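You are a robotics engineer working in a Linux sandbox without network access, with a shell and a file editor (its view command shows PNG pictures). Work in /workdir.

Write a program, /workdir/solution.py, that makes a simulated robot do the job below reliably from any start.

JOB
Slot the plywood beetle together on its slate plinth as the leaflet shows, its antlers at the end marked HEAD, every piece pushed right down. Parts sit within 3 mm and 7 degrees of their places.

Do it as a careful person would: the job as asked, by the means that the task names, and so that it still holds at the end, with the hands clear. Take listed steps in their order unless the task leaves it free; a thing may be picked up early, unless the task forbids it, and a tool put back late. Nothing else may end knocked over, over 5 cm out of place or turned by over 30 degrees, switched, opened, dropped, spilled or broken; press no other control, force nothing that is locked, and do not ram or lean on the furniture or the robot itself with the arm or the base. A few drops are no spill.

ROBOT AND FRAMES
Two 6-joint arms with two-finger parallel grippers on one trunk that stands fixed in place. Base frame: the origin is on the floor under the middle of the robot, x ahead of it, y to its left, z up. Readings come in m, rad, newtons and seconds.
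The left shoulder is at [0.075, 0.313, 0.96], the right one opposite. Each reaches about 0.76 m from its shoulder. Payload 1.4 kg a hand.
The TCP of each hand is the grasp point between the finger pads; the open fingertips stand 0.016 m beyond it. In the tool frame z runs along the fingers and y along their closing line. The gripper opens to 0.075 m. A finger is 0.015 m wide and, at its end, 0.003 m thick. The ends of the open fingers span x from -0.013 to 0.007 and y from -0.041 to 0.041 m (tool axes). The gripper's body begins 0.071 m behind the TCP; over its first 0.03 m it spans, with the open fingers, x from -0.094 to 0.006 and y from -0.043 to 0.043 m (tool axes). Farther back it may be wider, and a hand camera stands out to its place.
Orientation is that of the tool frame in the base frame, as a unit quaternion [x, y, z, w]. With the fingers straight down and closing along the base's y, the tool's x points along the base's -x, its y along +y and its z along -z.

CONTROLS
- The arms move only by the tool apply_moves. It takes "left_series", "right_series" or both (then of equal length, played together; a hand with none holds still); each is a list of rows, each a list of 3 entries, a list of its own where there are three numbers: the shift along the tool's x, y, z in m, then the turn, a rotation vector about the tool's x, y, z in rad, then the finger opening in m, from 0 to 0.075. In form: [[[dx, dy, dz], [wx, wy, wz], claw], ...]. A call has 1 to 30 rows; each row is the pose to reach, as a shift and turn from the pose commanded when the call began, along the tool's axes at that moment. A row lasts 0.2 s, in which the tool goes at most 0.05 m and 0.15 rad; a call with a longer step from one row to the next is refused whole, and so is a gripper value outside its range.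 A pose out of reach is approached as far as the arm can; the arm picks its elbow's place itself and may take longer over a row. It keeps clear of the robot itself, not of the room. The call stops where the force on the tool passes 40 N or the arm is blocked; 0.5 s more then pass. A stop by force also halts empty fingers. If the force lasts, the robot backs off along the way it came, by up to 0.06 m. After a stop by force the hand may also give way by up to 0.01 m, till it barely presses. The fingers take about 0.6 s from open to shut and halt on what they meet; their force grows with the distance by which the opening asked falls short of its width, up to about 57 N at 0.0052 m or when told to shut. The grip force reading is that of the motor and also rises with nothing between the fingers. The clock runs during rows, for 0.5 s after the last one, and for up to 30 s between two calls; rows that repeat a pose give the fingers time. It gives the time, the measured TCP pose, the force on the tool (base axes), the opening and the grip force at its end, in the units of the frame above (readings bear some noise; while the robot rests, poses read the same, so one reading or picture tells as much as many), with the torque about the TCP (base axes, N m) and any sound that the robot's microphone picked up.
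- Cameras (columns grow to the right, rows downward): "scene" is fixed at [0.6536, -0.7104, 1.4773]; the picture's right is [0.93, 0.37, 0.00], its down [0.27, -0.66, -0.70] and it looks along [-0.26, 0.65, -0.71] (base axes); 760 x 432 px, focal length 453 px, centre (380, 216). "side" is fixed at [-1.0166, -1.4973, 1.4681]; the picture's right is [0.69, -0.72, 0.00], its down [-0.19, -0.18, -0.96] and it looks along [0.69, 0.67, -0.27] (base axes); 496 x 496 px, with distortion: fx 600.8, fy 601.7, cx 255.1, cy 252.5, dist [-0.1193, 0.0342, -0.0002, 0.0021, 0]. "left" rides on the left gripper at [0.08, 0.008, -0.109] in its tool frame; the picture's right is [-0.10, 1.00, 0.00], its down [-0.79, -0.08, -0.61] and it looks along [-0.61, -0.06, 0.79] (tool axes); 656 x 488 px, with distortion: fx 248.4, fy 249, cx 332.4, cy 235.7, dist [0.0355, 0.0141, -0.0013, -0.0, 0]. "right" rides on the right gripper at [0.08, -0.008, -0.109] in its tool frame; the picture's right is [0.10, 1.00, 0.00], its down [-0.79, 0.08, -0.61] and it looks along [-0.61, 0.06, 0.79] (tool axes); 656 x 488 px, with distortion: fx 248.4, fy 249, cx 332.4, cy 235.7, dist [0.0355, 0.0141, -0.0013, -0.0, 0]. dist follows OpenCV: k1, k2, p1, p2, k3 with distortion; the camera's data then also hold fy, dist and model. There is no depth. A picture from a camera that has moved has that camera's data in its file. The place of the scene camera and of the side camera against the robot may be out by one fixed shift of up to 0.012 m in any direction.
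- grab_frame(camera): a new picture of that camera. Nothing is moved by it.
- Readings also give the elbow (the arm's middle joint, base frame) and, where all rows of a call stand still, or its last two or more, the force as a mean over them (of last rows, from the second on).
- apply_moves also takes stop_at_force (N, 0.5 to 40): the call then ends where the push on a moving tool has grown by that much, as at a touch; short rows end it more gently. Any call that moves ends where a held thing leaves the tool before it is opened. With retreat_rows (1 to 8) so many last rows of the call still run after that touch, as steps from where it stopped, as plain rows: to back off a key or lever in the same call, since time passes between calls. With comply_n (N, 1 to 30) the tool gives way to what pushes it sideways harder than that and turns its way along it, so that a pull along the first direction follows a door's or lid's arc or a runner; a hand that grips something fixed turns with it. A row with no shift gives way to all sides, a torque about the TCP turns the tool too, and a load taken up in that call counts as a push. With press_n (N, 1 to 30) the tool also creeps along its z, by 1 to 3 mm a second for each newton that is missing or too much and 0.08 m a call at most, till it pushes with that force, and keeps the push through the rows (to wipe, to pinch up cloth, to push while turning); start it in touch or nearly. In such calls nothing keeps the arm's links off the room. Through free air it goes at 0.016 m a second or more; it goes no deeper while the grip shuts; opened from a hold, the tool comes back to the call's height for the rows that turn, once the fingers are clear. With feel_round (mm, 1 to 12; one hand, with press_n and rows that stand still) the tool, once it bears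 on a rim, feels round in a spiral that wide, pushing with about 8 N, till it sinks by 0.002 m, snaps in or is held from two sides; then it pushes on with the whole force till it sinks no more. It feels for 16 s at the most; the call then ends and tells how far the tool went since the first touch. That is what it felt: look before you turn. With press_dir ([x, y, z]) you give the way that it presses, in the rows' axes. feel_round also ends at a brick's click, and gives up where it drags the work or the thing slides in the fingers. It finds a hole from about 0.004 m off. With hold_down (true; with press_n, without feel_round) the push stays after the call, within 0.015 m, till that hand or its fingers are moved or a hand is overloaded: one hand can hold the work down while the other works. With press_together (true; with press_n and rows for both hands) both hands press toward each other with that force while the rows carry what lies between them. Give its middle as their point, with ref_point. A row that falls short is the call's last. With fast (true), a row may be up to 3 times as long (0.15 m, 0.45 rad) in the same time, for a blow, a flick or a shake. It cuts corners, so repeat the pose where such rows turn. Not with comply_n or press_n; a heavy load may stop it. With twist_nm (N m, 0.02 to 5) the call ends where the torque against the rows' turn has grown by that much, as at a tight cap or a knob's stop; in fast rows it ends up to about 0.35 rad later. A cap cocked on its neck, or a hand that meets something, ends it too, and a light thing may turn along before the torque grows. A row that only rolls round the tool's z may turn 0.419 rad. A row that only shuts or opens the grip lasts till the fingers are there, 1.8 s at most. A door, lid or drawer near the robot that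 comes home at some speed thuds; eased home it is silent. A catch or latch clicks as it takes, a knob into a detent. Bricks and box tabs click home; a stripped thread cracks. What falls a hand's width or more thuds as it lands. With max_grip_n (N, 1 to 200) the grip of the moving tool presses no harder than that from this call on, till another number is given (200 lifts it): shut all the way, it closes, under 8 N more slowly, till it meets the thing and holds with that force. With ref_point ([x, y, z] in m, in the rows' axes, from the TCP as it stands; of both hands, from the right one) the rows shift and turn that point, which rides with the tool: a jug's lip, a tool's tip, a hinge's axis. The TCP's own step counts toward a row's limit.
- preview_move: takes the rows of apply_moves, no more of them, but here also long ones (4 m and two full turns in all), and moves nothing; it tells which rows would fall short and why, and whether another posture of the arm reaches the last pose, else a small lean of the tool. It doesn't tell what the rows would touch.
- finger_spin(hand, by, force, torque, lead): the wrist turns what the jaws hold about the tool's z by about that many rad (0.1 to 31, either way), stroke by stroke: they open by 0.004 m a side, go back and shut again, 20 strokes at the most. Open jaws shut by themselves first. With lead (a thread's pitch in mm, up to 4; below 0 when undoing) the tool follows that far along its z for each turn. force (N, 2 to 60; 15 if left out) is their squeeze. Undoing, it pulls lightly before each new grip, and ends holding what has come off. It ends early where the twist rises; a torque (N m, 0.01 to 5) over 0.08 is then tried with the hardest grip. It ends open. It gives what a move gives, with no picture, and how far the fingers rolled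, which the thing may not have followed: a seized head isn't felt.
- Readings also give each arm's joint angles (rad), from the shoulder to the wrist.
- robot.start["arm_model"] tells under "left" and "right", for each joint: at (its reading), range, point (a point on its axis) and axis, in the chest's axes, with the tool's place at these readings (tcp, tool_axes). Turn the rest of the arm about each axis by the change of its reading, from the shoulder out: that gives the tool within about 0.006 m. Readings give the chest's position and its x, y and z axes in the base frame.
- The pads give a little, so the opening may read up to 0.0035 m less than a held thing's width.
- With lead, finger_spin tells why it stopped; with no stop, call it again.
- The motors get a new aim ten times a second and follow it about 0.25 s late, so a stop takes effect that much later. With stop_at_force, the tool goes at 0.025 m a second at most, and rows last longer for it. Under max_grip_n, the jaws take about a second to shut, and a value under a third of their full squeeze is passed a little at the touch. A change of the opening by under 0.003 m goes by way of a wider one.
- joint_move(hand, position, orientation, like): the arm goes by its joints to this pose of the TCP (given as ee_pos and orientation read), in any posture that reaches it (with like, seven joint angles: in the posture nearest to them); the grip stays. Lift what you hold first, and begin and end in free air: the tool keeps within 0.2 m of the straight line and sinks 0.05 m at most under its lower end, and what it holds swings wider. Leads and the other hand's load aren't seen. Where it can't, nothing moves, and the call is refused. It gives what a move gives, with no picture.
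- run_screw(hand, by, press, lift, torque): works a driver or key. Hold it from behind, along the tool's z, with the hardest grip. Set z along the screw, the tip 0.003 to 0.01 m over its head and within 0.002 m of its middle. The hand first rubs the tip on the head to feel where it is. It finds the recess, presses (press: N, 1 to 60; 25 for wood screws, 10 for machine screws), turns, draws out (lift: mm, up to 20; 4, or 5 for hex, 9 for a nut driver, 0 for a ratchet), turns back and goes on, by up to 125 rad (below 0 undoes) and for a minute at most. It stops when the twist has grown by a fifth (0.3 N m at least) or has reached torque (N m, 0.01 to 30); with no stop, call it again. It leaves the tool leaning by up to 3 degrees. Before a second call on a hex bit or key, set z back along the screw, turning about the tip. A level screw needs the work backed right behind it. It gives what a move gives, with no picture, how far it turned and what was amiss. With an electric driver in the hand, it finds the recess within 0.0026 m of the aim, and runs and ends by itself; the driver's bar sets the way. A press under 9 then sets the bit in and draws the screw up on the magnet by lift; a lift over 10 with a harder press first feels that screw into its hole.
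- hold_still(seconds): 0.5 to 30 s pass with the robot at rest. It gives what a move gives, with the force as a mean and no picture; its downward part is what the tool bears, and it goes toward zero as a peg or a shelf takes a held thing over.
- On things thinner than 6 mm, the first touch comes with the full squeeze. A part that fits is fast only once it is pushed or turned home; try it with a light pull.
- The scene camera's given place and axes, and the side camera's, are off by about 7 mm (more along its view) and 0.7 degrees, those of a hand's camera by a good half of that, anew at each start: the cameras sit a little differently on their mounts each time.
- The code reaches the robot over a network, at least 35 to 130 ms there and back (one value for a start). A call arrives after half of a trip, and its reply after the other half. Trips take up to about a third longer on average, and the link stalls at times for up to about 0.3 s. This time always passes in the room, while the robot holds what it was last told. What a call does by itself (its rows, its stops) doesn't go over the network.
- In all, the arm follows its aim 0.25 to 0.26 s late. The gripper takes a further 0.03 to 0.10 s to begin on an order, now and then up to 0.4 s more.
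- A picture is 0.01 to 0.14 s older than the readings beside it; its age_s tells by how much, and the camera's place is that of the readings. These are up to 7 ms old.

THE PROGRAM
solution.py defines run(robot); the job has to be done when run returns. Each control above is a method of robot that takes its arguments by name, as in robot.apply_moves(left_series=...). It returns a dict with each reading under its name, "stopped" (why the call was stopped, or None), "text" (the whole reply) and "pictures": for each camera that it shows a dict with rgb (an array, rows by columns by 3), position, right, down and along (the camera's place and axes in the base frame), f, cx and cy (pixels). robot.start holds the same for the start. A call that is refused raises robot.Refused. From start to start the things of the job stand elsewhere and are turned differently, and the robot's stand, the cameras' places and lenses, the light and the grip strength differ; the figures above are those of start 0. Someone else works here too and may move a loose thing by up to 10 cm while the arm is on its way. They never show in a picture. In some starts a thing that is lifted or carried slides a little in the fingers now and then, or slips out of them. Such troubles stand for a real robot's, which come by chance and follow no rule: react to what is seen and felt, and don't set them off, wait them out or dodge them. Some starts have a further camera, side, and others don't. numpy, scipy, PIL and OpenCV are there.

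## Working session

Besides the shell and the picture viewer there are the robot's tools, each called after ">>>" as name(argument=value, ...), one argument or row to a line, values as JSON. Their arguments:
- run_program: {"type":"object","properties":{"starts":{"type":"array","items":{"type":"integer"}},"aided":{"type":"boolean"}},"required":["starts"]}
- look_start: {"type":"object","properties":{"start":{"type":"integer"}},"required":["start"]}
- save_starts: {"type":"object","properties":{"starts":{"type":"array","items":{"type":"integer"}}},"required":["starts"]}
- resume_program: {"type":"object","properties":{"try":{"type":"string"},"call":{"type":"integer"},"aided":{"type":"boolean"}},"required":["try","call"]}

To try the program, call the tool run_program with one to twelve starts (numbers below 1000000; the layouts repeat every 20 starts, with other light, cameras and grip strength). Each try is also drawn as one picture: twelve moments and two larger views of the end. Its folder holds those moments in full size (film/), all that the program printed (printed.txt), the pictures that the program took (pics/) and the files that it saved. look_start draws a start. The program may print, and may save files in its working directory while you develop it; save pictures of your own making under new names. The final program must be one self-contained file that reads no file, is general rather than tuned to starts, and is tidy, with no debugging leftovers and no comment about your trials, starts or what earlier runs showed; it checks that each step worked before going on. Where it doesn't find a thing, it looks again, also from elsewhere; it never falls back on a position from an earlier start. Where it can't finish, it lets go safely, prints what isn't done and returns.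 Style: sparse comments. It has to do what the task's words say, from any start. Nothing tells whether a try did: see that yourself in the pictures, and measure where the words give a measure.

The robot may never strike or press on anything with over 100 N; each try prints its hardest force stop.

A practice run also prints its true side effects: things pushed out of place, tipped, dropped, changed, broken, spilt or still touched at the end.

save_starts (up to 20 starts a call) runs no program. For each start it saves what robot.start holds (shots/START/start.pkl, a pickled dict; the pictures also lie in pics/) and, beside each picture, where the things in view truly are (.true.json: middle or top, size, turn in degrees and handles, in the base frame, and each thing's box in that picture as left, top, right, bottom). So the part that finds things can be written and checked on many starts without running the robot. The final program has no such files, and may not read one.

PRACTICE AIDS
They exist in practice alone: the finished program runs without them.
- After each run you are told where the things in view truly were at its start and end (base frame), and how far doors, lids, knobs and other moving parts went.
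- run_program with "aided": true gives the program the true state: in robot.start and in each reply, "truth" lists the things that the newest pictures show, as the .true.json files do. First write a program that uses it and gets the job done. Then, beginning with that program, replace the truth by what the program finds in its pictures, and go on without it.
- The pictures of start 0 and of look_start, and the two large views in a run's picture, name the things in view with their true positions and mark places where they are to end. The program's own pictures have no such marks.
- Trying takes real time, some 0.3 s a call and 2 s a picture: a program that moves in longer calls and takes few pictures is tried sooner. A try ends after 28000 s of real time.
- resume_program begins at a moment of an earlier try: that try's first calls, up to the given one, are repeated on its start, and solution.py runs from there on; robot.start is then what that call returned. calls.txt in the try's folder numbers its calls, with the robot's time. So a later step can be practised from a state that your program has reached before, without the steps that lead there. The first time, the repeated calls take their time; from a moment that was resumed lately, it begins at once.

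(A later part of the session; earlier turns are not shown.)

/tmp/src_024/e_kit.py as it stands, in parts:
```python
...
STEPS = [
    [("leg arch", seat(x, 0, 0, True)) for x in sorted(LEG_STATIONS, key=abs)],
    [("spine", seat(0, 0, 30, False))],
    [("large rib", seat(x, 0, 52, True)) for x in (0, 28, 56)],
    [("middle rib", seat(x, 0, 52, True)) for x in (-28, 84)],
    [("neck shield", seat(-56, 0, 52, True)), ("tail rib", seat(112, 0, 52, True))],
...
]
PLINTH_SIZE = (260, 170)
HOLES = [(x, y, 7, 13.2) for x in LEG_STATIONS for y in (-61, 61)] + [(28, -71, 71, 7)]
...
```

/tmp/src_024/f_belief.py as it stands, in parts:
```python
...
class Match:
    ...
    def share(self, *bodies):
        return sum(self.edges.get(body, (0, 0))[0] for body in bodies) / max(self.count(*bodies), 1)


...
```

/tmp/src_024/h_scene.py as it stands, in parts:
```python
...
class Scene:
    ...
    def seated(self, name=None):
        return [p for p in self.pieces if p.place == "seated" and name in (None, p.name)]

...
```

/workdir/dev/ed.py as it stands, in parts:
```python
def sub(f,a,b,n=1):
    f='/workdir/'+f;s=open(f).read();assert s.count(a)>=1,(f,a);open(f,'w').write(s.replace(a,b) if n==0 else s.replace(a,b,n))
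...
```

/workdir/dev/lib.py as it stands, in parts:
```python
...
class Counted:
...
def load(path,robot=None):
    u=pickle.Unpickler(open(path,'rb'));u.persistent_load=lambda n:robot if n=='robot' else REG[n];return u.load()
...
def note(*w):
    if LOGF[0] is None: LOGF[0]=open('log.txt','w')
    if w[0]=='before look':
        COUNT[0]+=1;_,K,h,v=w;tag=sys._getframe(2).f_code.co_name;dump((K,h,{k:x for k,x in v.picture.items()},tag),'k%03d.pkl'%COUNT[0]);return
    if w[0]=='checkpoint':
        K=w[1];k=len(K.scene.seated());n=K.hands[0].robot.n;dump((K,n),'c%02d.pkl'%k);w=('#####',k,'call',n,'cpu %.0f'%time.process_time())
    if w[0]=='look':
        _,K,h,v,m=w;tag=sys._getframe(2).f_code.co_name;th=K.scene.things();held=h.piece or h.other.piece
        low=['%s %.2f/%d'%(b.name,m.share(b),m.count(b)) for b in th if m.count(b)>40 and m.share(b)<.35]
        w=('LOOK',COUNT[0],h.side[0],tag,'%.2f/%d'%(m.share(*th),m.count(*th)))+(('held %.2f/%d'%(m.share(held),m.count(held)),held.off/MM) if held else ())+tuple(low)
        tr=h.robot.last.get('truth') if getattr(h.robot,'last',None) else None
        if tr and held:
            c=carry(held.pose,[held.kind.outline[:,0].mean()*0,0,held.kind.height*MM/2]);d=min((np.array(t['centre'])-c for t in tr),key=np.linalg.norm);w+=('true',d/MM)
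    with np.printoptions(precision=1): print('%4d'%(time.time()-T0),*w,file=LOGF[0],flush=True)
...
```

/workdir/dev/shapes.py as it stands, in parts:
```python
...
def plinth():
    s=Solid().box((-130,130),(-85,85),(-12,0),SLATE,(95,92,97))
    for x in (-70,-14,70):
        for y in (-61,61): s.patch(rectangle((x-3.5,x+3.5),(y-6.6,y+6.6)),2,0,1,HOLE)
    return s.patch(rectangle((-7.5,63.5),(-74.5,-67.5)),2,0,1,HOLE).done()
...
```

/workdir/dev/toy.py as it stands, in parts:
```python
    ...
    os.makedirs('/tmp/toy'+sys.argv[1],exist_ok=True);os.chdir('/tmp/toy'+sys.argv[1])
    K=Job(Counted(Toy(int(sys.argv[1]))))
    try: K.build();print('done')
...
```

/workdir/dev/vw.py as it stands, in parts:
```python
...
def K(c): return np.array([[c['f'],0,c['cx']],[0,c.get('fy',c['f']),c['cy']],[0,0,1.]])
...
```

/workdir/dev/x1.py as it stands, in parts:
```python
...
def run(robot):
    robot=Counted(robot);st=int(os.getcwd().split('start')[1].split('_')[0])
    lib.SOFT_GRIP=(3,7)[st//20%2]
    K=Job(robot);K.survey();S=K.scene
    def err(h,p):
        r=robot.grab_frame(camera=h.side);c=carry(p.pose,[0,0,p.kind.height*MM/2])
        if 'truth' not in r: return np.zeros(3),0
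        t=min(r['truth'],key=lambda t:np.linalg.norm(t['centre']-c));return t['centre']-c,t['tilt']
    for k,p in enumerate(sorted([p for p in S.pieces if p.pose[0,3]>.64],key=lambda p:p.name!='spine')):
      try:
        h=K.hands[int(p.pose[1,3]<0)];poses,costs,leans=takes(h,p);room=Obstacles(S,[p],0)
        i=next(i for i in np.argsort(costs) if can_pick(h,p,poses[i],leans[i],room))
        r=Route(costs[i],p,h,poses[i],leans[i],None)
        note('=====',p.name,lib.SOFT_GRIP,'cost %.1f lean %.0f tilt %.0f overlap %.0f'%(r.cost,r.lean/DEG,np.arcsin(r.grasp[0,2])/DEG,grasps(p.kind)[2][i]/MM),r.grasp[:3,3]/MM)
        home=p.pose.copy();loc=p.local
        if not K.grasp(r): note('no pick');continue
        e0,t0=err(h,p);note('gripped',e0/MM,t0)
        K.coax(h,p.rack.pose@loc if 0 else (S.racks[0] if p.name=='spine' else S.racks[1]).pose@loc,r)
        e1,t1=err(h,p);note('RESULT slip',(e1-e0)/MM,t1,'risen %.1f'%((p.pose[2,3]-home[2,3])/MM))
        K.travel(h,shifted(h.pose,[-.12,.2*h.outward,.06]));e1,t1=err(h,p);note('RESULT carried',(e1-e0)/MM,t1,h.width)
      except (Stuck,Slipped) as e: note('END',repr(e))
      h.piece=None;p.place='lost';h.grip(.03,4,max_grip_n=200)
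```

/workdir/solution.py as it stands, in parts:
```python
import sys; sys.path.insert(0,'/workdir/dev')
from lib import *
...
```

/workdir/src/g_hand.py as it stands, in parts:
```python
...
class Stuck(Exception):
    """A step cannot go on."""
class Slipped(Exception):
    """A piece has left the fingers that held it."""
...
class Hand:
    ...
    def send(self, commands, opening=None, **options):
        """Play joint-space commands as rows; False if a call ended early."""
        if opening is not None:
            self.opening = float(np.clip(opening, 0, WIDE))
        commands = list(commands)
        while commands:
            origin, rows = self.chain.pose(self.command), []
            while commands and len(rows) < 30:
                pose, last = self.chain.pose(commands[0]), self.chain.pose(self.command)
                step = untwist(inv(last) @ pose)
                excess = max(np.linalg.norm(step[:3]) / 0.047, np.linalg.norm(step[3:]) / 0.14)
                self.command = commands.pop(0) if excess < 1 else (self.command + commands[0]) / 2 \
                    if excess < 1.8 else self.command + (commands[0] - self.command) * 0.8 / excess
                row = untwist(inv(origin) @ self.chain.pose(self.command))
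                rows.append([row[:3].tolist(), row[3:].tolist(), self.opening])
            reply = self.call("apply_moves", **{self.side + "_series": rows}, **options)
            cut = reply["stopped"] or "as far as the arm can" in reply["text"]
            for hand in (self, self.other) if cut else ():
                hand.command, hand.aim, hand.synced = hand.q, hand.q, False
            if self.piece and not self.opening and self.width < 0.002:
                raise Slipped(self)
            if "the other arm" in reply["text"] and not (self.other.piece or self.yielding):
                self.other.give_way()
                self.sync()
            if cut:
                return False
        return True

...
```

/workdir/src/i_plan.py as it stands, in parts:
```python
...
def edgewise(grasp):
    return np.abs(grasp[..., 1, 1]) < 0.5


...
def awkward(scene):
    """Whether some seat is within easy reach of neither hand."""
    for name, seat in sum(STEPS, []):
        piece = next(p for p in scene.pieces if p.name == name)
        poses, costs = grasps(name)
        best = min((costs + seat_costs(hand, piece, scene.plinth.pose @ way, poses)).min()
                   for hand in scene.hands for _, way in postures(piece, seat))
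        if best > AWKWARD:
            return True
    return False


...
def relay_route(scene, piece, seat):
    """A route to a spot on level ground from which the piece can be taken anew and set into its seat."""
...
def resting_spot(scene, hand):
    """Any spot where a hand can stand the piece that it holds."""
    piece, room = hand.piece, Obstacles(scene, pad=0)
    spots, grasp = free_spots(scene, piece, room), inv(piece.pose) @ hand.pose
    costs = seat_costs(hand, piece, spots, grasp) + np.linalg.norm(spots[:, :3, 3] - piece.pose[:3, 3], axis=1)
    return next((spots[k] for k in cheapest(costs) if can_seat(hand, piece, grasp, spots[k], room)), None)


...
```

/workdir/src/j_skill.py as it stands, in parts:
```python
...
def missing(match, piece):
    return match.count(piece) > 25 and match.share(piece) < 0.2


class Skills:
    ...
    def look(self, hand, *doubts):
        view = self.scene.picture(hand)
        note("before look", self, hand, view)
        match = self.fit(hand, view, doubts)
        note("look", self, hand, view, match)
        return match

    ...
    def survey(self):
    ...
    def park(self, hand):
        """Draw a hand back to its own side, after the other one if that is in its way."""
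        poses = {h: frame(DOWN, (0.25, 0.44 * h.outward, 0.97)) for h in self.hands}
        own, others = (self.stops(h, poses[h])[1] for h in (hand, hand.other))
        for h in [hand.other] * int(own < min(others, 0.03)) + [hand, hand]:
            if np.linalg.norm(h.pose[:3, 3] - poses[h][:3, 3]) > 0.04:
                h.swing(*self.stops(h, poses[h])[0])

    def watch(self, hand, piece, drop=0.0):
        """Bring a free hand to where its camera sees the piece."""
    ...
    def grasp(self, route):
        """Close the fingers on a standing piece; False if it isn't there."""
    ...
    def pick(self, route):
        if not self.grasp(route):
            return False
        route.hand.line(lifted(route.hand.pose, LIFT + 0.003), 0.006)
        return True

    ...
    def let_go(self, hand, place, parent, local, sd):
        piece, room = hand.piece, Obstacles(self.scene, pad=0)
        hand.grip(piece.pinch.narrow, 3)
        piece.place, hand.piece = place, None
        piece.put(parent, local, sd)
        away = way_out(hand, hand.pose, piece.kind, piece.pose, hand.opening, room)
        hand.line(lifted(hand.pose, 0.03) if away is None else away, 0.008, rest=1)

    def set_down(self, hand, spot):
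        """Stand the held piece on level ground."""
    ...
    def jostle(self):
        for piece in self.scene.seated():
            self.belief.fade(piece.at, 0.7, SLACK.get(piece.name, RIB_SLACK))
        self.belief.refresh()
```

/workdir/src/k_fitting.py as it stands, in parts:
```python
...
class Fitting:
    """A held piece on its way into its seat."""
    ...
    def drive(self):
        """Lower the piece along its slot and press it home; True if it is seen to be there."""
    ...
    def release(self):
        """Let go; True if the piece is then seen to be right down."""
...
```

```bash
cd /workdir; for r in 020_start92 021_start132 021_start139; do echo "== $r"; dev/lg $r 140 | grep -B9 -A2 'END Slipped'; done
```

```text
== 020_start92
 398 ##### 3 call 125 cpu 42
 398 ===== spine right True cost 20.5 lean 18 tilt -36 [47.1  0.  59.7]
 406 LOOK 28 r grasp 0.55/1633
 408 grasp miss [ 1.3 -0.6 -1.7] [-1.3  0.1  1.4  0.   0.   2.2]
 412 width 0.0081
 421 watch 2.2 [-0.1 -0.9  1.2  0.6 -0.5 -0.4]
 422 !! apply_moves 134 stopped in row 1 (right hand): the held thing left the tool; the commanded pose is now the measured one stopped in r
 426 refit spine 6.7 [ -8.5   0.1  -8.8  -4.6 -14.    3.1]
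 426 LOOK 29 r observe 0.47/1106 held 0.09/207 [ -9.7   0.1 -13.1  -4.5 -53.5   3.7] spine 0.09/207
 430 END Slipped(<lib.Hand object at 0x7fa4780e96d0>)
 434 refit spine 0.9 [ -1.2   0.    8.6  -0.1 -22.3  -0.7]
 434 LOOK 30 l run 0.52/1800 held 0.08/267 [ -9.8   0.1 -12.5  -4.4 -48.3   3.9] spine 0.08/267
== 021_start132
 472 ===== spine right True cost 17.5 lean 15 tilt -36 [18.9  0.  56.7]
 478 LOOK 27 r grasp 0.53/1599
 480 grasp miss [-1.4 -3.4 -1.4] [-2.8  0.9  1.3  0.   0.  -8.7]
 482 grasp miss [-1.3 -2.  -0.5] [-3.9 -1.9  0.2  0.   0.  -8.7]
 486 width 0.0081
 488 coax 1 2.9 0.0081 [19.  -0.1 -5.9]
 490 coax 2.5 4.2 0.006 [ 0.1  2.6 -6.7]
 492 coax 4 9.4 0.0073 [ 5.   1.5 -5.8]
 494 !! apply_moves 159 stopped in row 5 (right hand): the held thing left the tool; the commanded pose is now the measured one stopped in r
 494 END Slipped(<lib.Hand object at 0x7f1e9fed1950>)
 498 refit spine 6.7 [ -2.4  -0.    8.2  -0.1 195.4  -2. ]
 498 LOOK 28 l run 0.60/1651 held 0.45/36 [ -2.7   0.    9.   -0.3 179.9  -1. ] true [8337.5 9235.6 8166.8]
== 021_start139
 680 seated large rib [ -0.1  -0.2  -0.5  -5.9   0.9 -17.8] [ 0.2  0.4  0.3 12.6  6.1 10. ]
 680 ##### 6 call 255 cpu 48
 681 ===== large rib left True cost 11.9 lean 15 tilt -6 [-13.2   0.   46.6]
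 688 LOOK 53 l grasp 0.52/1095
 690 grasp miss [-2.5  0.1 -4. ] [-0.5  0.3 -3.3  0.   0.   1.2]
 693 grasp miss [ -2.6   0.2 -13.8] [-2.5  0.3 -5.   0.   0.   1.2]
 695 grasp miss [ 1.8  0.9 -1. ] [-4.6  0.5 -5.   0.   0.   1.2]
 699 width 0.0071
 702 !! apply_moves 263 stopped in row 5 (left hand): the held thing left the tool; the commanded pose is now the measured one stopped in ro
 702 END Slipped(<lib.Hand object at 0x7fcf0f8e67b0>)
 706 refit large rib 2.8 [  1.7  -0.    1.3   1.6 -18.    0.3]
 706 LOOK 54 l run 0.37/1093 held 0.07/139 [ -1.4   0.1   1.1  -1.7 -20.9   2. ] large rib 0.07/139 true [8350.6 8738.4 8190.3]
```

```bash
cd /workdir; grep -l thud runs/*/log.txt; for f in $(grep -l thud runs/*/log.txt); do grep -B12 -A3 thud $f | grep -v 'joints allow' | cut -c1-150; done; grep -h 'left the tool' runs/*/log.txt | wc -l; grep -c 'left the tool' runs/*/log.txt | grep -v ':0'; cat runs/024_start200/printed.txt | tail -20 | cut -c1-300
```

```text
runs/021_start121/log.txt
runs/022_start141/log.txt
 953 ===== antlers left False cost 22.6 lean 15 tilt -18 [-25.1   0.   58.6]
 961 LOOK 73 l grasp 0.52/662
 963 grasp miss [1.8 0.5 1.8] [-3.6  4.2 -3.6  0.   0.   6.3]
 966 width 0.007
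 969 coax 1 10.2 0.0066 [-5.   0.2 -3.3]
 970 coax 2.5 24.0 0.0066 [17.   1.2 -0.8]
 972 width 0.0051
 985 watch 7.6 [-0.1 -0.6  0.6  1.6  0.7  1.8]
 994 LOOK 74 r observe 0.52/977 held 0.22/24 [ 8.1 -0.  -6.7  0.5 69.2  0.4] true [8637.9 9081.2 8208.7]
 998 refit antlers 35.7 [-17.1  -0.  -10.   -4.5 163.5  -0.1]
 998 LOOK 75 l observe 0.57/1503 held 0.48/169 [ -7.5   0.1 -17.7   1.8 182.6   0.3] true [8637.6 9092.5 8219.9]
1004 set down [ 12.8  12.1 -16.8  43.4 -35.7   8.7] [-2.3  3.3  2.1]
1006 !! apply_moves 362 None heard: thud
1010 LOOK 76 r set_down 0.52/990 antlers 0.08/69
1010 ===== antlers right True cost 1.2 lean 0 tilt 18 [22.1  0.  41.9]
1021 LOOK 77 r grasp 0.55/1085 antlers 0.35/162
 189 grasp miss [-1.   0.6 -0.8] [-0.3  5.   1.7  0.   0.   0. ]
 194 width 0.0072
 196 gripped [ 6.  -9.8  4.7] 9
 196 coax 2.1 0.0 behind 4.5 up -4.5 0.0072 [-6.6  0.1  0.6]
 198 coax 2.6 0.0 behind 4.7 up -3.4 0.0075 [-15.2  -0.9  -2.5]
 200 coax 3.2 0.0 behind 3.3 up -3.1 0.0075 [11.1 -1.  -1.4]
 202 coax 3.6 0.0 behind 2.5 up -1.3 0.0075 [16.6  0.6  0.7]
 204 coax 3.9 0.8 behind 2.7 up 2.7 0.0075 [14.6  0.1 -0.7]
 207 coax 4.2 1.6 behind -37.8 up 42.6 0.0058 [13.3  0.6  0.7]
 209 width 0.0052
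 211 RESULT slip [ 2.1 -1.6 -4.1] 25 risen 51.4
 217 RESULT carried [10.6 -3.5 -5.4] 25 0.0052
 219 !! apply_moves 71 None heard: thud
10
runs/020_start92/log.txt:1
runs/021_start132/log.txt:1
runs/021_start139/log.txt:1
runs/022_start120/log.txt:1
runs/022_start140/log.txt:2
runs/022_start141/log.txt:1
runs/022_start172/log.txt:3
done
```

```bash
cd /workdir; cat > src/m_job.py <<'EOF'
TOW = 0.038


class Job(Skills):
    def plan(self, name, seat):
        """The route for the next move toward a seat, and whether it leads there."""
        pieces = [p for p in self.scene.pieces if p.name == name and p.place in ("rack", "loose")]
        pieces = [p for p in pieces if p.place == "loose"] or pieces
        for planner in (direct_route, relay_route):
            routes = [route for route in (planner(self.scene, piece, seat) for piece in pieces) if route]
            if routes:
                return min(routes, key=lambda route: route.cost), planner is direct_route
        raise Stuck(f"the {name} cannot be brought to its seat")

    def fill(self, name, seat):
        """Bring a piece into a seat; where it needs another grasp, it is stood down and taken anew."""
        for _ in range(8):
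            route, direct = self.plan(name, seat)
            note("=====", name, route.hand.side, direct, "cost %.1f lean %.0f tilt %.0f" % (route.cost, route.lean / DEG, np.arcsin(route.grasp[0, 2]) / DEG), route.grasp[:3, 3] / MM, "EDGE %.0f" % (np.arcsin(route.grasp[1, 2]) / DEG) if edgewise(route.grasp) else "")
            origin = copy(route.piece)
            try:
                if self.move(route, direct, seat):
                    return
            except Slipped:
                self.regain(route.hand, origin)
        raise Stuck(f"the {name} does not go in")

    def move(self, route, direct, seat):
        """Follow a route; True if that has put the piece into its seat."""
        if not self.pick(route):
            self.seek(route.piece)
        elif not direct:
            self.set_down(route.hand, route.seat)
        elif self.install(route):
            return True
        else:
            aside = relay_route(self.scene, route.piece, seat)
            if not aside:
                raise Stuck(f"the {route.piece.name} does not go in")
            self.set_down(route.hand, aside.seat)
        return False

    def install(self, route):
        fitting = Fitting(self, route.hand, route.seat)
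        if not fitting.run():
            return False
        if not self.scene.seated() and awkward(self.scene):
            fitting.tow(TOW)
            if not (fitting.drive() or fitting.run()):
                return False
        for _ in range(3):
            if fitting.release():
                return True
            if not self.grasp(route._replace(lean=0)):
                break
            if not (fitting.drive() or fitting.run()):
                return False
        raise Stuck(f"the {route.piece.name} does not stay down")

    def regain(self, hand, origin):
        """A piece has left the fingers: see whether it still stands where it was taken."""
        piece = hand.piece
        note("!! slipped", piece.name)
        self.let_go(hand, origin.place, origin.parent, origin.local, 2 * IN_GROOVE)
        self.seek(piece)

    def seek(self, piece):
        """Look again, from both hands, for a piece that was missed."""
        for hand in self.hands:
            self.park(hand.other)
            self.watch(hand, piece)
            if self.look(hand, piece).share(piece) > 0.3:
                return
        raise Stuck(f"the {piece.name} is not to be found")

    def build(self):
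        if not all(slab.found for slab in self.scene.slabs) and not self.survey():
            raise Stuck("the plinth or a rack is not to be seen")
        for name, seat in SEATS[len(self.scene.seated()):]:
            note("checkpoint", self)
            self.fill(name, seat)
        note("checkpoint", self)

    def inspect(self):
        """Look the beetle over from both sides; returns the pieces that are not right down."""
        pieces, matches = self.scene.seated(), []
        for hand in self.hands:
            self.park(hand.other)
            self.watch(hand, self.scene.seated("spine")[0])
            self.jostle()
            matches.append(self.look(hand, *pieces))
        rise = lambda piece: (inv(self.scene.plinth.pose @ piece.seat) @ piece.pose)[2, 3]
        note("inspect", [(p.name, round(rise(p) / MM, 1)) for p in pieces])
        return [p for p in pieces if rise(p) > 0.003 or all(missing(match, p) for match in matches)]

    def leave(self):
        """Stand down whatever is still held and take the hands clear."""
        for hand in self.hands:
            spot = resting_spot(self.scene, hand) if hand.piece else None
            if spot is not None:
                self.set_down(hand, spot)
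        for hand in self.hands:
            self.park(hand)


def run(robot):
    job = Job(robot)
    try:
        job.build()
        faults = [piece.name for piece in job.inspect()]
        print(f"Not right down: {', '.join(faults)}." if faults else "The beetle is built, with every piece right down.")
    except (Stuck, robot.Refused) as trouble:
        left = [name for name, _ in SEATS[job.filled:]]
        print(f"Stopped: {trouble}. Not done: {', '.join(left) or 'the last check'}.")
    try:
        job.leave()
    except (Stuck, Slipped, robot.Refused) as trouble:
        print(f"The hands could not be taken clear: {trouble}.")
EOF
python - <<'EOF'
import sys; sys.path.insert(0,'/workdir/dev')
from ed import *
M='src/m_job.py'
sub(M,"class Job(Skills):\n","class Job(Skills):\n    filled = 0\n\n")
sub(M,"""        for name, seat in SEATS[len(self.scene.seated()):]:
            note("checkpoint", self)
            self.fill(name, seat)
""","""        for name, seat in SEATS[self.filled:]:
            note("checkpoint", self)
            self.fill(name, seat)
            self.filled += 1
""")
sub('src/e_kit.py',"PLINTH_SIZE = (260, 170)","SEATS = sum(STEPS, [])\nPLINTH_SIZE = (260, 170)")
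sub('src/i_plan.py',"in sum(STEPS, []):","in SEATS:")
sub('src/g_hand.py',"raise Slipped(self)",'raise Slipped(f"the {self.piece.name} has slipped out")')
EOF
cat > dev/driver.py <<'EOF'
import sys; sys.path.insert(0,'/workdir/dev')
import lib
from lib import *
RESUME={}
def run(robot):
    robot=Counted(robot);st=int(os.getcwd().split('start')[1].split('_')[0])
    if st in RESUME:
        K,robot.n=load('/workdir/runs/'+RESUME[st],robot);K.filled=len(K.scene.seated());K.__class__=J=Job
        class Again(J):
            def __new__(c,r): return K
        lib.Job=Again
    lib.print=lambda *a,**k:(print(*a,**k),k or note('END',*a))
    lib.run(robot)
EOF
cp dev/driver.py solution.py; sed -i 's/    K=Job(Counted(Toy(int(sys.argv\[1\]))))/    run(Counted(Toy(int(sys.argv[1]))))/; /try: K.build/d; /except (Stuck,Slipped) as e: print/d' dev/toy.py; cd dev; (time python toy.py 3) 2>&1 | tail -5; grep -E '!!|TOY' /tmp/toy3/log.txt | head; tail -8 /tmp/toy3/log.txt
```

```text
The beetle is built, with every piece right down.

real	1m10.024s
user	1m9.983s
sys	0m0.336s
  67 LOOK 80 l stays 0.66/912
  67 seated? name plate [ 0.1 -0.2  0.6 34.8 -1.   0.4] 0.70 44
  67 ##### 16 call 414 cpu 68
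  67 watch 5.2 [-0.8 -1.5  1.8  1.1  0.3 -1.1]
  68 LOOK 81 l inspect 0.68/2261
  68 watch 5.4 [ 0.8 -1.1  1.2  1.1 -0.4  1.1]
  69 LOOK 82 r inspect 0.69/2163
  69 inspect [('leg arch', np.float64(-0.0)), ('leg arch', np.float64(-0.1)), ('leg arch', np.float64(-0.0)), ('spine', np.float64(-0.0)), ('name plate', np.float64(0.2)), ('wing case', np.float64(-0.3)), ('wing case', np.float64(0.2)), ('middle rib', np.float64(0.1)), ('middle rib', np.float64(0.2)), ('large rib', np.float64(0.1)), ('large rib', np.float64(0.1)), ('large rib', np.float64(-0.1)), ('head piece', np.float64(-0.1)), ('tail rib', np.float64(0.1)), ('neck shield', np.float64(0.0)), ('antlers', np.float64(-0.2))]
```

>>> run_program(
  starts=[220,221,225,239,232,222,229,230],
  aided=true,
)

```text
start 220: the program ran to its end; ended at 1081 s after 543 calls; force stops 0; side effects: none; picture: runs/027_start220/film.png
truly, at the start (base frame, m): slate plinth middle [0.522, 0.025, 0.746], turned -163.0 degrees; leg arch middle [0.435, -0.225, 0.774], turned -90.0 degrees; leg arch middle [0.505, -0.225, 0.774], turned -90.0 degrees; leg arch middle [0.575, -0.225, 0.774], turned -90.0 degrees; beetle spine middle [0.65, -0.28, 0.778], turned -90.0 degrees; antlers middle [0.655, 0.37, 0.78], turned -90.0 degrees; head piece middle [0.46, 0.37, 0.765], turned -90.0 degrees; neck shield middle [0.59, 0.37, 0.768], turned -90.0 degrees; middle rib middle [0.435, 0.25, 0.769], turned -90.0 degrees; large rib middle [0.545, 0.25, 0.774], turned -90.0 degrees; large rib middle [0.6, 0.25, 0.774], turned -90.0 degrees; large rib middle [0.655, 0.25, 0.774], turned -90.0 degrees; middle rib middle [0.49, 0.25, 0.769], turned -90.0 degrees; tail rib middle [0.525, 0.37, 0.765], turned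 -90.0 degrees; wing case middle [0.505, -0.36, 0.769], turned -90.0 degrees; wing case middle [0.575, -0.36, 0.769], turned -90.0 degrees
truly, at the end (base frame, m): slate plinth middle [0.483, 0.023, 0.746], turned -163.0 degrees; leg arch middle [0.496, 0.027, 0.77], turned -73.0 degrees; leg arch middle [0.55, 0.043, 0.77], turned -73.0 degrees; leg arch middle [0.416, 0.003, 0.77], turned 107.0 degrees; beetle spine middle [0.483, 0.023, 0.803], turned -164.0 degrees; antlers middle [0.59, 0.055, 0.828], turned -74.0 degrees; head piece middle [0.564, 0.047, 0.812], turned 107.0 degrees; neck shield middle [0.537, 0.039, 0.816], turned 106.0 degrees; middle rib middle [0.51, 0.031, 0.817], turned -74.0 degrees; large rib middle [0.483, 0.023, 0.821], turned -75.0 degrees; large rib middle [0.456, 0.015, 0.821], turned -76.0 degrees; large rib middle [0.429, 0.007, 0.821], turned -75.0 degrees; middle rib middle [0.402, -0.001, 0.817], turned -74.0 degrees; tail rib middle [0.376, -0.009, 0.812], turned -74.0 degrees; wing case middle [0.449, 0.041, 0.836], turned 16.0 degrees; wing case middle [0.463, -0.011, 0.836], turned 16.0 degrees
The beetle is built, with every piece right down.

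start 221: the program ran to its end; ended at 1225 s after 594 calls; force stops 0; side effects: none; picture: runs/027_start221/film.png
truly, at the start (base frame, m): slate plinth middle [0.534, -0.021, 0.746], turned 101.0 degrees; leg arch middle [0.435, -0.275, 0.774], turned -90.0 degrees; leg arch middle [0.505, -0.275, 0.774], turned -90.0 degrees; leg arch middle [0.575, -0.275, 0.774], turned -90.0 degrees; beetle spine middle [0.65, -0.33, 0.778], turned -90.0 degrees; antlers middle [0.655, 0.32, 0.78], turned -90.0 degrees; head piece middle [0.46, 0.32, 0.765], turned -90.0 degrees; neck shield middle [0.59, 0.32, 0.768], turned -90.0 degrees; middle rib middle [0.435, 0.2, 0.769], turned -90.0 degrees; large rib middle [0.545, 0.2, 0.774], turned -90.0 degrees; large rib middle [0.6, 0.2, 0.774], turned -90.0 degrees; large rib middle [0.655, 0.2, 0.774], turned -90.0 degrees; middle rib middle [0.49, 0.2, 0.769], turned -90.0 degrees; tail rib middle [0.525, 0.32, 0.765], turned -90.0 degrees; wing case middle [0.505, -0.41, 0.769], turned -90.0 degrees; wing case middle [0.575, -0.41, 0.769], turned -90.0 degrees
truly, at the end (base frame, m): slate plinth middle [0.507, -0.022, 0.746], turned 99.0 degrees; leg arch middle [0.509, -0.036, 0.77], turned 10.0 degrees; leg arch middle [0.518, -0.092, 0.77], turned 10.0 degrees; leg arch middle [0.495, 0.046, 0.77], turned -170.0 degrees; beetle spine middle [0.507, -0.022, 0.804], turned 99.0 degrees; antlers middle [0.525, -0.133, 0.828], turned -171.0 degrees; head piece middle [0.52, -0.105, 0.812], turned 9.0 degrees; neck shield middle [0.515, -0.077, 0.816], turned -171.0 degrees; middle rib middle [0.511, -0.05, 0.817], turned 9.0 degrees; large rib middle [0.507, -0.022, 0.822], turned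 10.0 degrees; large rib middle [0.502, 0.006, 0.822], turned 10.0 degrees; large rib middle [0.497, 0.033, 0.822], turned -170.0 degrees; middle rib middle [0.493, 0.061, 0.817], turned -171.0 degrees; tail rib middle [0.488, 0.088, 0.813], turned 9.0 degrees; wing case middle [0.528, 0.01, 0.837], turned 100.0 degrees; wing case middle [0.475, 0.001, 0.837], turned 100.0 degrees
The beetle is built, with every piece right down.

start 225: the program ran to its end; ended at 1053 s after 515 calls; force stops 0; side effects: none; picture: runs/027_start225/film.png
truly, at the start (base frame, m): slate plinth middle [0.495, -0.029, 0.746], turned -113.0 degrees; leg arch middle [0.385, -0.275, 0.774], turned -90.0 degrees; leg arch middle [0.455, -0.275, 0.774], turned -90.0 degrees; leg arch middle [0.525, -0.275, 0.774], turned -90.0 degrees; beetle spine middle [0.6, -0.33, 0.778], turned -90.0 degrees; antlers middle [0.605, 0.32, 0.78], turned -90.0 degrees; head piece middle [0.41, 0.32, 0.765], turned -90.0 degrees; neck shield middle [0.54, 0.32, 0.768], turned -90.0 degrees; middle rib middle [0.385, 0.2, 0.769], turned -90.0 degrees; large rib middle [0.495, 0.2, 0.774], turned -90.0 degrees; large rib middle [0.55, 0.2, 0.774], turned -90.0 degrees; large rib middle [0.605, 0.2, 0.774], turned -90.0 degrees; middle rib middle [0.44, 0.2, 0.769], turned -90.0 degrees; tail rib middle [0.475, 0.32, 0.765], turned -90.0 degrees; wing case middle [0.455, -0.41, 0.769], turned -90.0 degrees; wing case middle [0.525, -0.41, 0.769], turned -90.0 degrees
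truly, at the end (base frame, m): slate plinth middle [0.495, -0.029, 0.746], turned -113.0 degrees; leg arch middle [0.5, -0.016, 0.77], turned 157.0 degrees; leg arch middle [0.522, 0.035, 0.77], turned -23.0 degrees; leg arch middle [0.467, -0.093, 0.77], turned 157.0 degrees; beetle spine middle [0.495, -0.029, 0.804], turned -113.0 degrees; antlers middle [0.539, 0.074, 0.828], turned 157.0 degrees; head piece middle [0.528, 0.048, 0.812], turned 157.0 degrees; neck shield middle [0.517, 0.023, 0.816], turned 157.0 degrees; middle rib middle [0.506, -0.003, 0.817], turned -23.0 degrees; large rib middle [0.495, -0.029, 0.822], turned -23.0 degrees; large rib middle [0.484, -0.054, 0.822], turned -23.0 degrees; large rib middle [0.473, -0.08, 0.822], turned -23.0 degrees; middle rib middle [0.461, -0.106, 0.817], turned -23.0 degrees; tail rib middle [0.45, -0.131, 0.813], turned 157.0 degrees; wing case middle [0.459, -0.044, 0.837], turned 67.0 degrees; wing case middle [0.509, -0.065, 0.837], turned 67.0 degrees
The beetle is built, with every piece right down.

start 239: the program ran to its end; ended at 1108 s after 530 calls; force stops 0; side effects: none; picture: runs/027_start239/film.png
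truly, at the start (base frame, m): slate plinth middle [0.522, 0.07, 0.746], turned -165.0 degrees; leg arch middle [0.435, -0.225, 0.774], turned -90.0 degrees; leg arch middle [0.505, -0.225, 0.774], turned -90.0 degrees; leg arch middle [0.575, -0.225, 0.774], turned -90.0 degrees; beetle spine middle [0.65, -0.28, 0.778], turned -90.0 degrees; antlers middle [0.655, 0.37, 0.78], turned -90.0 degrees; head piece middle [0.46, 0.37, 0.765], turned -90.0 degrees; neck shield middle [0.59, 0.37, 0.768], turned -90.0 degrees; middle rib middle [0.435, 0.25, 0.769], turned -90.0 degrees; large rib middle [0.545, 0.25, 0.774], turned -90.0 degrees; large rib middle [0.6, 0.25, 0.774], turned -90.0 degrees; large rib middle [0.655, 0.25, 0.774], turned -90.0 degrees; middle rib middle [0.49, 0.25, 0.769], turned -90.0 degrees; tail rib middle [0.525, 0.37, 0.765], turned -90.0 degrees; wing case middle [0.505, -0.36, 0.769], turned -90.0 degrees; wing case middle [0.575, -0.36, 0.769], turned -90.0 degrees
truly, at the end (base frame, m): slate plinth middle [0.482, 0.067, 0.746], turned -166.0 degrees; leg arch middle [0.496, 0.071, 0.77], turned -76.0 degrees; leg arch middle [0.55, 0.085, 0.77], turned -76.0 degrees; leg arch middle [0.414, 0.051, 0.77], turned 104.0 degrees; beetle spine middle [0.482, 0.068, 0.804], turned -166.0 degrees; antlers middle [0.591, 0.095, 0.828], turned -76.0 degrees; head piece middle [0.563, 0.088, 0.812], turned 105.0 degrees; neck shield middle [0.537, 0.081, 0.816], turned 104.0 degrees; middle rib middle [0.509, 0.075, 0.817], turned -76.0 degrees; large rib middle [0.482, 0.068, 0.821], turned 104.0 degrees; large rib middle [0.455, 0.061, 0.821], turned 104.0 degrees; large rib middle [0.428, 0.054, 0.821], turned -76.0 degrees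; middle rib middle [0.401, 0.047, 0.817], turned 104.0 degrees; tail rib middle [0.374, 0.04, 0.813], turned 104.0 degrees; wing case middle [0.449, 0.087, 0.837], turned 14.0 degrees; wing case middle [0.462, 0.034, 0.836], turned 14.0 degrees
The beetle is built, with every piece right down.

start 232: the program ran to its end; ended at 1028 s after 498 calls; force stops 0; side effects: none; picture: runs/027_start232/film.png
truly, at the start (base frame, m): slate plinth middle [0.548, 0.075, 0.746], turned -99.0 degrees; leg arch middle [0.435, -0.175, 0.774], turned -90.0 degrees; leg arch middle [0.505, -0.175, 0.774], turned -90.0 degrees; leg arch middle [0.575, -0.175, 0.774], turned -90.0 degrees; beetle spine middle [0.65, -0.23, 0.778], turned -90.0 degrees; antlers middle [0.655, 0.42, 0.78], turned -90.0 degrees; head piece middle [0.46, 0.42, 0.765], turned -90.0 degrees; neck shield middle [0.59, 0.42, 0.768], turned -90.0 degrees; middle rib middle [0.435, 0.3, 0.769], turned -90.0 degrees; large rib middle [0.545, 0.3, 0.774], turned -90.0 degrees; large rib middle [0.6, 0.3, 0.774], turned -90.0 degrees; large rib middle [0.655, 0.3, 0.774], turned -90.0 degrees; middle rib middle [0.49, 0.3, 0.769], turned -90.0 degrees; tail rib middle [0.525, 0.42, 0.765], turned -90.0 degrees; wing case middle [0.505, -0.31, 0.769], turned -90.0 degrees; wing case middle [0.575, -0.31, 0.769], turned -90.0 degrees
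truly, at the end (base frame, m): slate plinth middle [0.507, 0.074, 0.746], turned -99.0 degrees; leg arch middle [0.508, 0.089, 0.77], turned -9.0 degrees; leg arch middle [0.517, 0.144, 0.77], turned -9.0 degrees; leg arch middle [0.496, 0.006, 0.77], turned 171.0 degrees; beetle spine middle [0.507, 0.075, 0.803], turned -99.0 degrees; antlers middle [0.523, 0.185, 0.828], turned 171.0 degrees; head piece middle [0.519, 0.158, 0.812], turned 171.0 degrees; neck shield middle [0.515, 0.13, 0.816], turned 171.0 degrees; middle rib middle [0.511, 0.102, 0.817], turned 171.0 degrees; large rib middle [0.507, 0.075, 0.821], turned 171.0 degrees; large rib middle [0.502, 0.047, 0.821], turned -9.0 degrees; large rib middle [0.498, 0.02, 0.821], turned 171.0 degrees; middle rib middle [0.494, -0.008, 0.817], turned 171.0 degrees; tail rib middle [0.49, -0.036, 0.812], turned 171.0 degrees; wing case middle [0.475, 0.051, 0.836], turned 81.0 degrees; wing case middle [0.529, 0.043, 0.836], turned 81.0 degrees
The beetle is built, with every piece right down.

start 222: the program ran to its end; ended at 989 s after 470 calls; force stops 0; side effects: none; picture: runs/027_start222/film.png
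truly, at the start (base frame, m): slate plinth middle [0.474, 0.017, 0.746], turned -83.0 degrees; leg arch middle [0.385, -0.225, 0.774], turned -90.0 degrees; leg arch middle [0.455, -0.225, 0.774], turned -90.0 degrees; leg arch middle [0.525, -0.225, 0.774], turned -90.0 degrees; beetle spine middle [0.6, -0.28, 0.778], turned -90.0 degrees; antlers middle [0.605, 0.37, 0.78], turned -90.0 degrees; head piece middle [0.41, 0.37, 0.765], turned -90.0 degrees; neck shield middle [0.54, 0.37, 0.768], turned -90.0 degrees; middle rib middle [0.385, 0.25, 0.769], turned -90.0 degrees; large rib middle [0.495, 0.25, 0.774], turned -90.0 degrees; large rib middle [0.55, 0.25, 0.774], turned -90.0 degrees; large rib middle [0.605, 0.25, 0.774], turned -90.0 degrees; middle rib middle [0.44, 0.25, 0.769], turned -90.0 degrees; tail rib middle [0.475, 0.37, 0.765], turned -90.0 degrees; wing case middle [0.455, -0.36, 0.769], turned -90.0 degrees; wing case middle [0.525, -0.36, 0.769], turned -90.0 degrees
truly, at the end (base frame, m): slate plinth middle [0.474, 0.017, 0.746], turned -83.0 degrees; leg arch middle [0.472, 0.031, 0.77], turned -173.0 degrees; leg arch middle [0.465, 0.086, 0.77], turned -173.0 degrees; leg arch middle [0.482, -0.052, 0.77], turned -173.0 degrees; beetle spine middle [0.474, 0.017, 0.803], turned -83.0 degrees; antlers middle [0.46, 0.128, 0.828], turned 8.0 degrees; head piece middle [0.463, 0.1, 0.812], turned -173.0 degrees; neck shield middle [0.467, 0.072, 0.816], turned -173.0 degrees; middle rib middle [0.47, 0.045, 0.817], turned -173.0 degrees; large rib middle [0.474, 0.017, 0.821], turned 7.0 degrees; large rib middle [0.477, -0.011, 0.821], turned 7.0 degrees; large rib middle [0.48, -0.038, 0.821], turned 8.0 degrees; middle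 rib middle [0.484, -0.066, 0.817], turned 7.0 degrees; tail rib middle [0.488, -0.094, 0.812], turned 7.0 degrees; wing case middle [0.45, -0.014, 0.836], turned 97.0 degrees; wing case middle [0.504, -0.007, 0.836], turned 97.0 degrees
The beetle is built, with every piece right down.

start 229: the program ran to its end; ended at 1007 s after 482 calls; force stops 0; side effects: none; picture: runs/027_start229/film.png
truly, at the start (base frame, m): slate plinth middle [0.49, 0.071, 0.746], turned -114.0 degrees; leg arch middle [0.385, -0.175, 0.774], turned -90.0 degrees; leg arch middle [0.455, -0.175, 0.774], turned -90.0 degrees; leg arch middle [0.525, -0.175, 0.774], turned -90.0 degrees; beetle spine middle [0.6, -0.23, 0.778], turned -90.0 degrees; antlers middle [0.605, 0.42, 0.78], turned -90.0 degrees; head piece middle [0.41, 0.42, 0.765], turned -90.0 degrees; neck shield middle [0.54, 0.42, 0.768], turned -90.0 degrees; middle rib middle [0.385, 0.3, 0.769], turned -90.0 degrees; large rib middle [0.495, 0.3, 0.774], turned -90.0 degrees; large rib middle [0.55, 0.3, 0.774], turned -90.0 degrees; large rib middle [0.605, 0.3, 0.774], turned -90.0 degrees; middle rib middle [0.44, 0.3, 0.769], turned -90.0 degrees; tail rib middle [0.475, 0.42, 0.765], turned -90.0 degrees; wing case middle [0.455, -0.31, 0.769], turned -90.0 degrees; wing case middle [0.525, -0.31, 0.769], turned -90.0 degrees
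truly, at the end (base frame, m): slate plinth middle [0.491, 0.071, 0.746], turned -114.0 degrees; leg arch middle [0.496, 0.084, 0.77], turned -24.0 degrees; leg arch middle [0.518, 0.135, 0.77], turned -24.0 degrees; leg arch middle [0.463, 0.007, 0.77], turned 156.0 degrees; beetle spine middle [0.49, 0.071, 0.803], turned -114.0 degrees; antlers middle [0.535, 0.173, 0.828], turned 157.0 degrees; head piece middle [0.524, 0.148, 0.812], turned 156.0 degrees; neck shield middle [0.513, 0.122, 0.816], turned 156.0 degrees; middle rib middle [0.501, 0.096, 0.817], turned 156.0 degrees; large rib middle [0.491, 0.07, 0.821], turned 155.0 degrees; large rib middle [0.479, 0.045, 0.821], turned 155.0 degrees; large rib middle [0.468, 0.019, 0.821], turned 155.0 degrees; middle rib middle [0.457, -0.006, 0.817], turned 156.0 degrees; tail rib middle [0.446, -0.032, 0.812], turned 156.0 degrees; wing case middle [0.455, 0.056, 0.836], turned 66.0 degrees; wing case middle [0.504, 0.033, 0.836], turned 66.0 degrees
The beetle is built, with every piece right down.

start 230: the program ran to its end; ended at 929 s after 461 calls; force stops 0; side effects: none; picture: runs/027_start230/film.png
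truly, at the start (base frame, m): slate plinth middle [0.47, 0.051, 0.746], turned 31.0 degrees; leg arch middle [0.385, -0.175, 0.774], turned -90.0 degrees; leg arch middle [0.455, -0.175, 0.774], turned -90.0 degrees; leg arch middle [0.525, -0.175, 0.774], turned -90.0 degrees; beetle spine middle [0.6, -0.23, 0.778], turned -90.0 degrees; antlers middle [0.605, 0.42, 0.78], turned -90.0 degrees; head piece middle [0.41, 0.42, 0.765], turned -90.0 degrees; neck shield middle [0.54, 0.42, 0.768], turned -90.0 degrees; middle rib middle [0.385, 0.3, 0.769], turned -90.0 degrees; large rib middle [0.495, 0.3, 0.774], turned -90.0 degrees; large rib middle [0.55, 0.3, 0.774], turned -90.0 degrees; large rib middle [0.605, 0.3, 0.774], turned -90.0 degrees; middle rib middle [0.44, 0.3, 0.769], turned -90.0 degrees; tail rib middle [0.475, 0.42, 0.765], turned -90.0 degrees; wing case middle [0.455, -0.31, 0.769], turned -90.0 degrees; wing case middle [0.525, -0.31, 0.769], turned -90.0 degrees
truly, at the end (base frame, m): slate plinth middle [0.47, 0.051, 0.746], turned 31.0 degrees; leg arch middle [0.458, 0.045, 0.77], turned 121.0 degrees; leg arch middle [0.41, 0.016, 0.77], turned -59.0 degrees; leg arch middle [0.53, 0.088, 0.77], turned -59.0 degrees; beetle spine middle [0.47, 0.052, 0.803], turned 31.0 degrees; antlers middle [0.374, -0.005, 0.828], turned -59.0 degrees; head piece middle [0.398, 0.009, 0.812], turned 121.0 degrees; neck shield middle [0.422, 0.023, 0.816], turned -59.0 degrees; middle rib middle [0.446, 0.038, 0.817], turned -59.0 degrees; large rib middle [0.47, 0.052, 0.821], turned -59.0 degrees; large rib middle [0.494, 0.066, 0.821], turned -59.0 degrees; large rib middle [0.518, 0.08, 0.821], turned 121.0 degrees; middle rib middle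 [0.542, 0.095, 0.817], turned -59.0 degrees; tail rib middle [0.566, 0.109, 0.812], turned 123.0 degrees; wing case middle [0.508, 0.043, 0.836], turned -150.0 degrees; wing case middle [0.48, 0.089, 0.836], turned -150.0 degrees
The beetle is built, with every piece right down.
```

View /workdir/runs/027_start220/film.png

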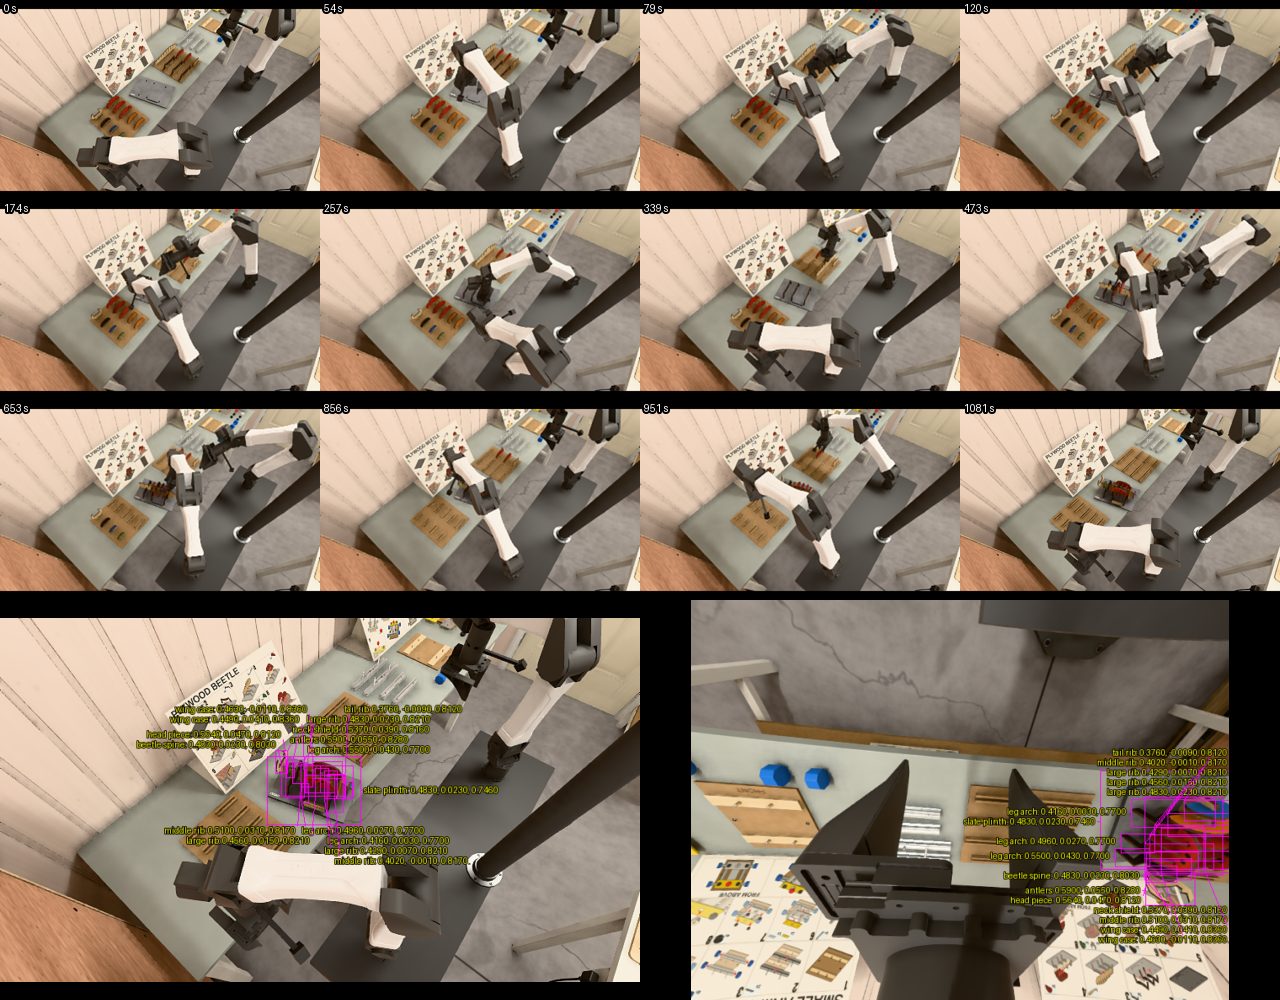

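```bash
cd /workdir; dev/sm 027; ls runs/027_start220/film
```

```text
== 027_start220 1805 s  16 call 533 cpu 84
leg/3 p2 w1 R R R | leg/9 p1 w2 | leg/3 p1 w5 R | spine(relay) p0 w0 | spine p1 w0 | large p1 w0 | large/6 p3 w0 R | large p1 w0 | middle p1 w0 R | middle p2 w0 | neck/3 p1 w0 | tail p1 w0 | antlers p1 w0 | head p1 w0 R | wing p1 w0 R | wing/3 p1 w0 | name p1 w1 R R R | 
1805 END The beetle is built, with every piece right down.
== 027_start221 2033 s  16 call 585 cpu 115
leg p1 w3 R | leg p1 w0 R | leg/3 p2 w0 R | spine(relay) p0 w0 | spine p1 w0 | large p1 w0 | large/3 p1 w0 R | large p2 w0 | middle p1 w0 | middle p1 w0 R | neck/3 p1 w0 R | tail p1 w0 | antlers p1 w0 | head(relay) p0 w0 R | head p1 w0 | wing(relay) p0 w0 | wing p1 w1 R | wing/3 p1 w0 R | name(relay) p0 w0 | name p1 w2 R R R R | 
2033 END The beetle is built, with every piece right down.
== 027_start222 1642 s  16 call 461 cpu 93
leg p1 w2 R | leg p1 w0 | leg p1 w1 R R | spine/9 p1 w0 | large p1 w0 | large p1 w0 | large/9 p1 w0 | middle p1 w0 R | middle p1 w0 | neck p1 w0 R | tail(relay) p0 w0 | tail p1 w0 | antlers/6 p1 w0 | head p1 w0 R | wing p1 w0 R R | wing p1 w0 R | name p1 w0 R R R R R | 
1642 END The beetle is built, with every piece right down.
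== 027_start225 1803 s  16 call 506 cpu 88
leg p1 w2 R | leg p2 w6 R | leg p1 w5 R | spine/6 p0 w0 | spine p1 w0 | large p1 w0 | large p1 w0 | large/3 p1 w0 | middle p1 w0 | middle p1 w0 | neck p1 w0 R | tail p1 w0 | antlers/3 p1 w0 | head p1 w0 | wing p1 w0 R R | wing p1 w0 R R | name p1 w4 R R R | 
 523 !! out of reach
1803 END The beetle is built, with every piece right down.
== 027_start229 1641 s  16 call 470 cpu 86
leg p1 w4 R | leg/3 p1 w1 R | leg p1 w0 R | spine/6 p1 w0 | large p2 w0 | large p1 w0 | large/9 p1 w0 | middle p1 w0 R | middle p1 w0 R | neck p1 w0 R | tail p1 w0 R | antlers/6 p1 w0 | head p1 w0 R R | wing p1 w0 R R | wing p2 w0 R R | name p1 w1 R | 
1641 END The beetle is built, with every piece right down.
== 027_start230 1566 s  16 call 452 cpu 79
leg p1 w1 | leg p2 w2 | leg/6 p2 w0 | spine/6 p1 w0 | large p1 w0 | large p1 w0 | large/9 p1 w0 | middle p1 w0 | middle p1 w0 | neck p1 w0 R | tail p1 w0 | antlers/9 p1 w0 | head p1 w0 R | wing p2 w0 R R | wing p1 w0 R R | name p1 w2 R R R R R | 
1566 END The beetle is built, with every piece right down.
== 027_start232 1695 s  16 call 488 cpu 76
leg/3 p3 w10 | leg/3 p1 w0 | leg/3 p1 w0 | spine p1 w0 | large p1 w0 R | large/6 p1 w0 | large p1 w2 | middle p1 w0 R | middle p1 w0 R | neck/6 p1 w0 R | tail p1 w0 R | antlers p1 w0 | head p1 w0 R | wing p1 w0 | wing/6 p1 w0 | name p1 w1 R | 
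1695 END The beetle is built, with every piece right down.
== 027_start239 1823 s  16 call 520 cpu 91
leg/3 p1 w0 | leg/9 p4 w8 R | leg/3 p1 w1 R | spine(relay) p0 w0 R | spine p1 w0 | large p1 w0 R | large/6 p1 w0 R | large p1 w0 | middle p1 w0 | middle p1 w0 R | neck/3 p1 w0 R | tail p1 w0 R | antlers p1 w0 | head p1 w0 R | wing p1 w0 R | wing p1 w0 | name p1 w1 R R R R | 
1823 END The beetle is built, with every piece right down.
00_0s.png
01_54s.png
02_79s.png
03_120s.png
04_174s.png
05_257s.png
06_339s.png
07_473s.png
08_653s.png
09_856s.png
10_951s.png
11_1081s.png
```

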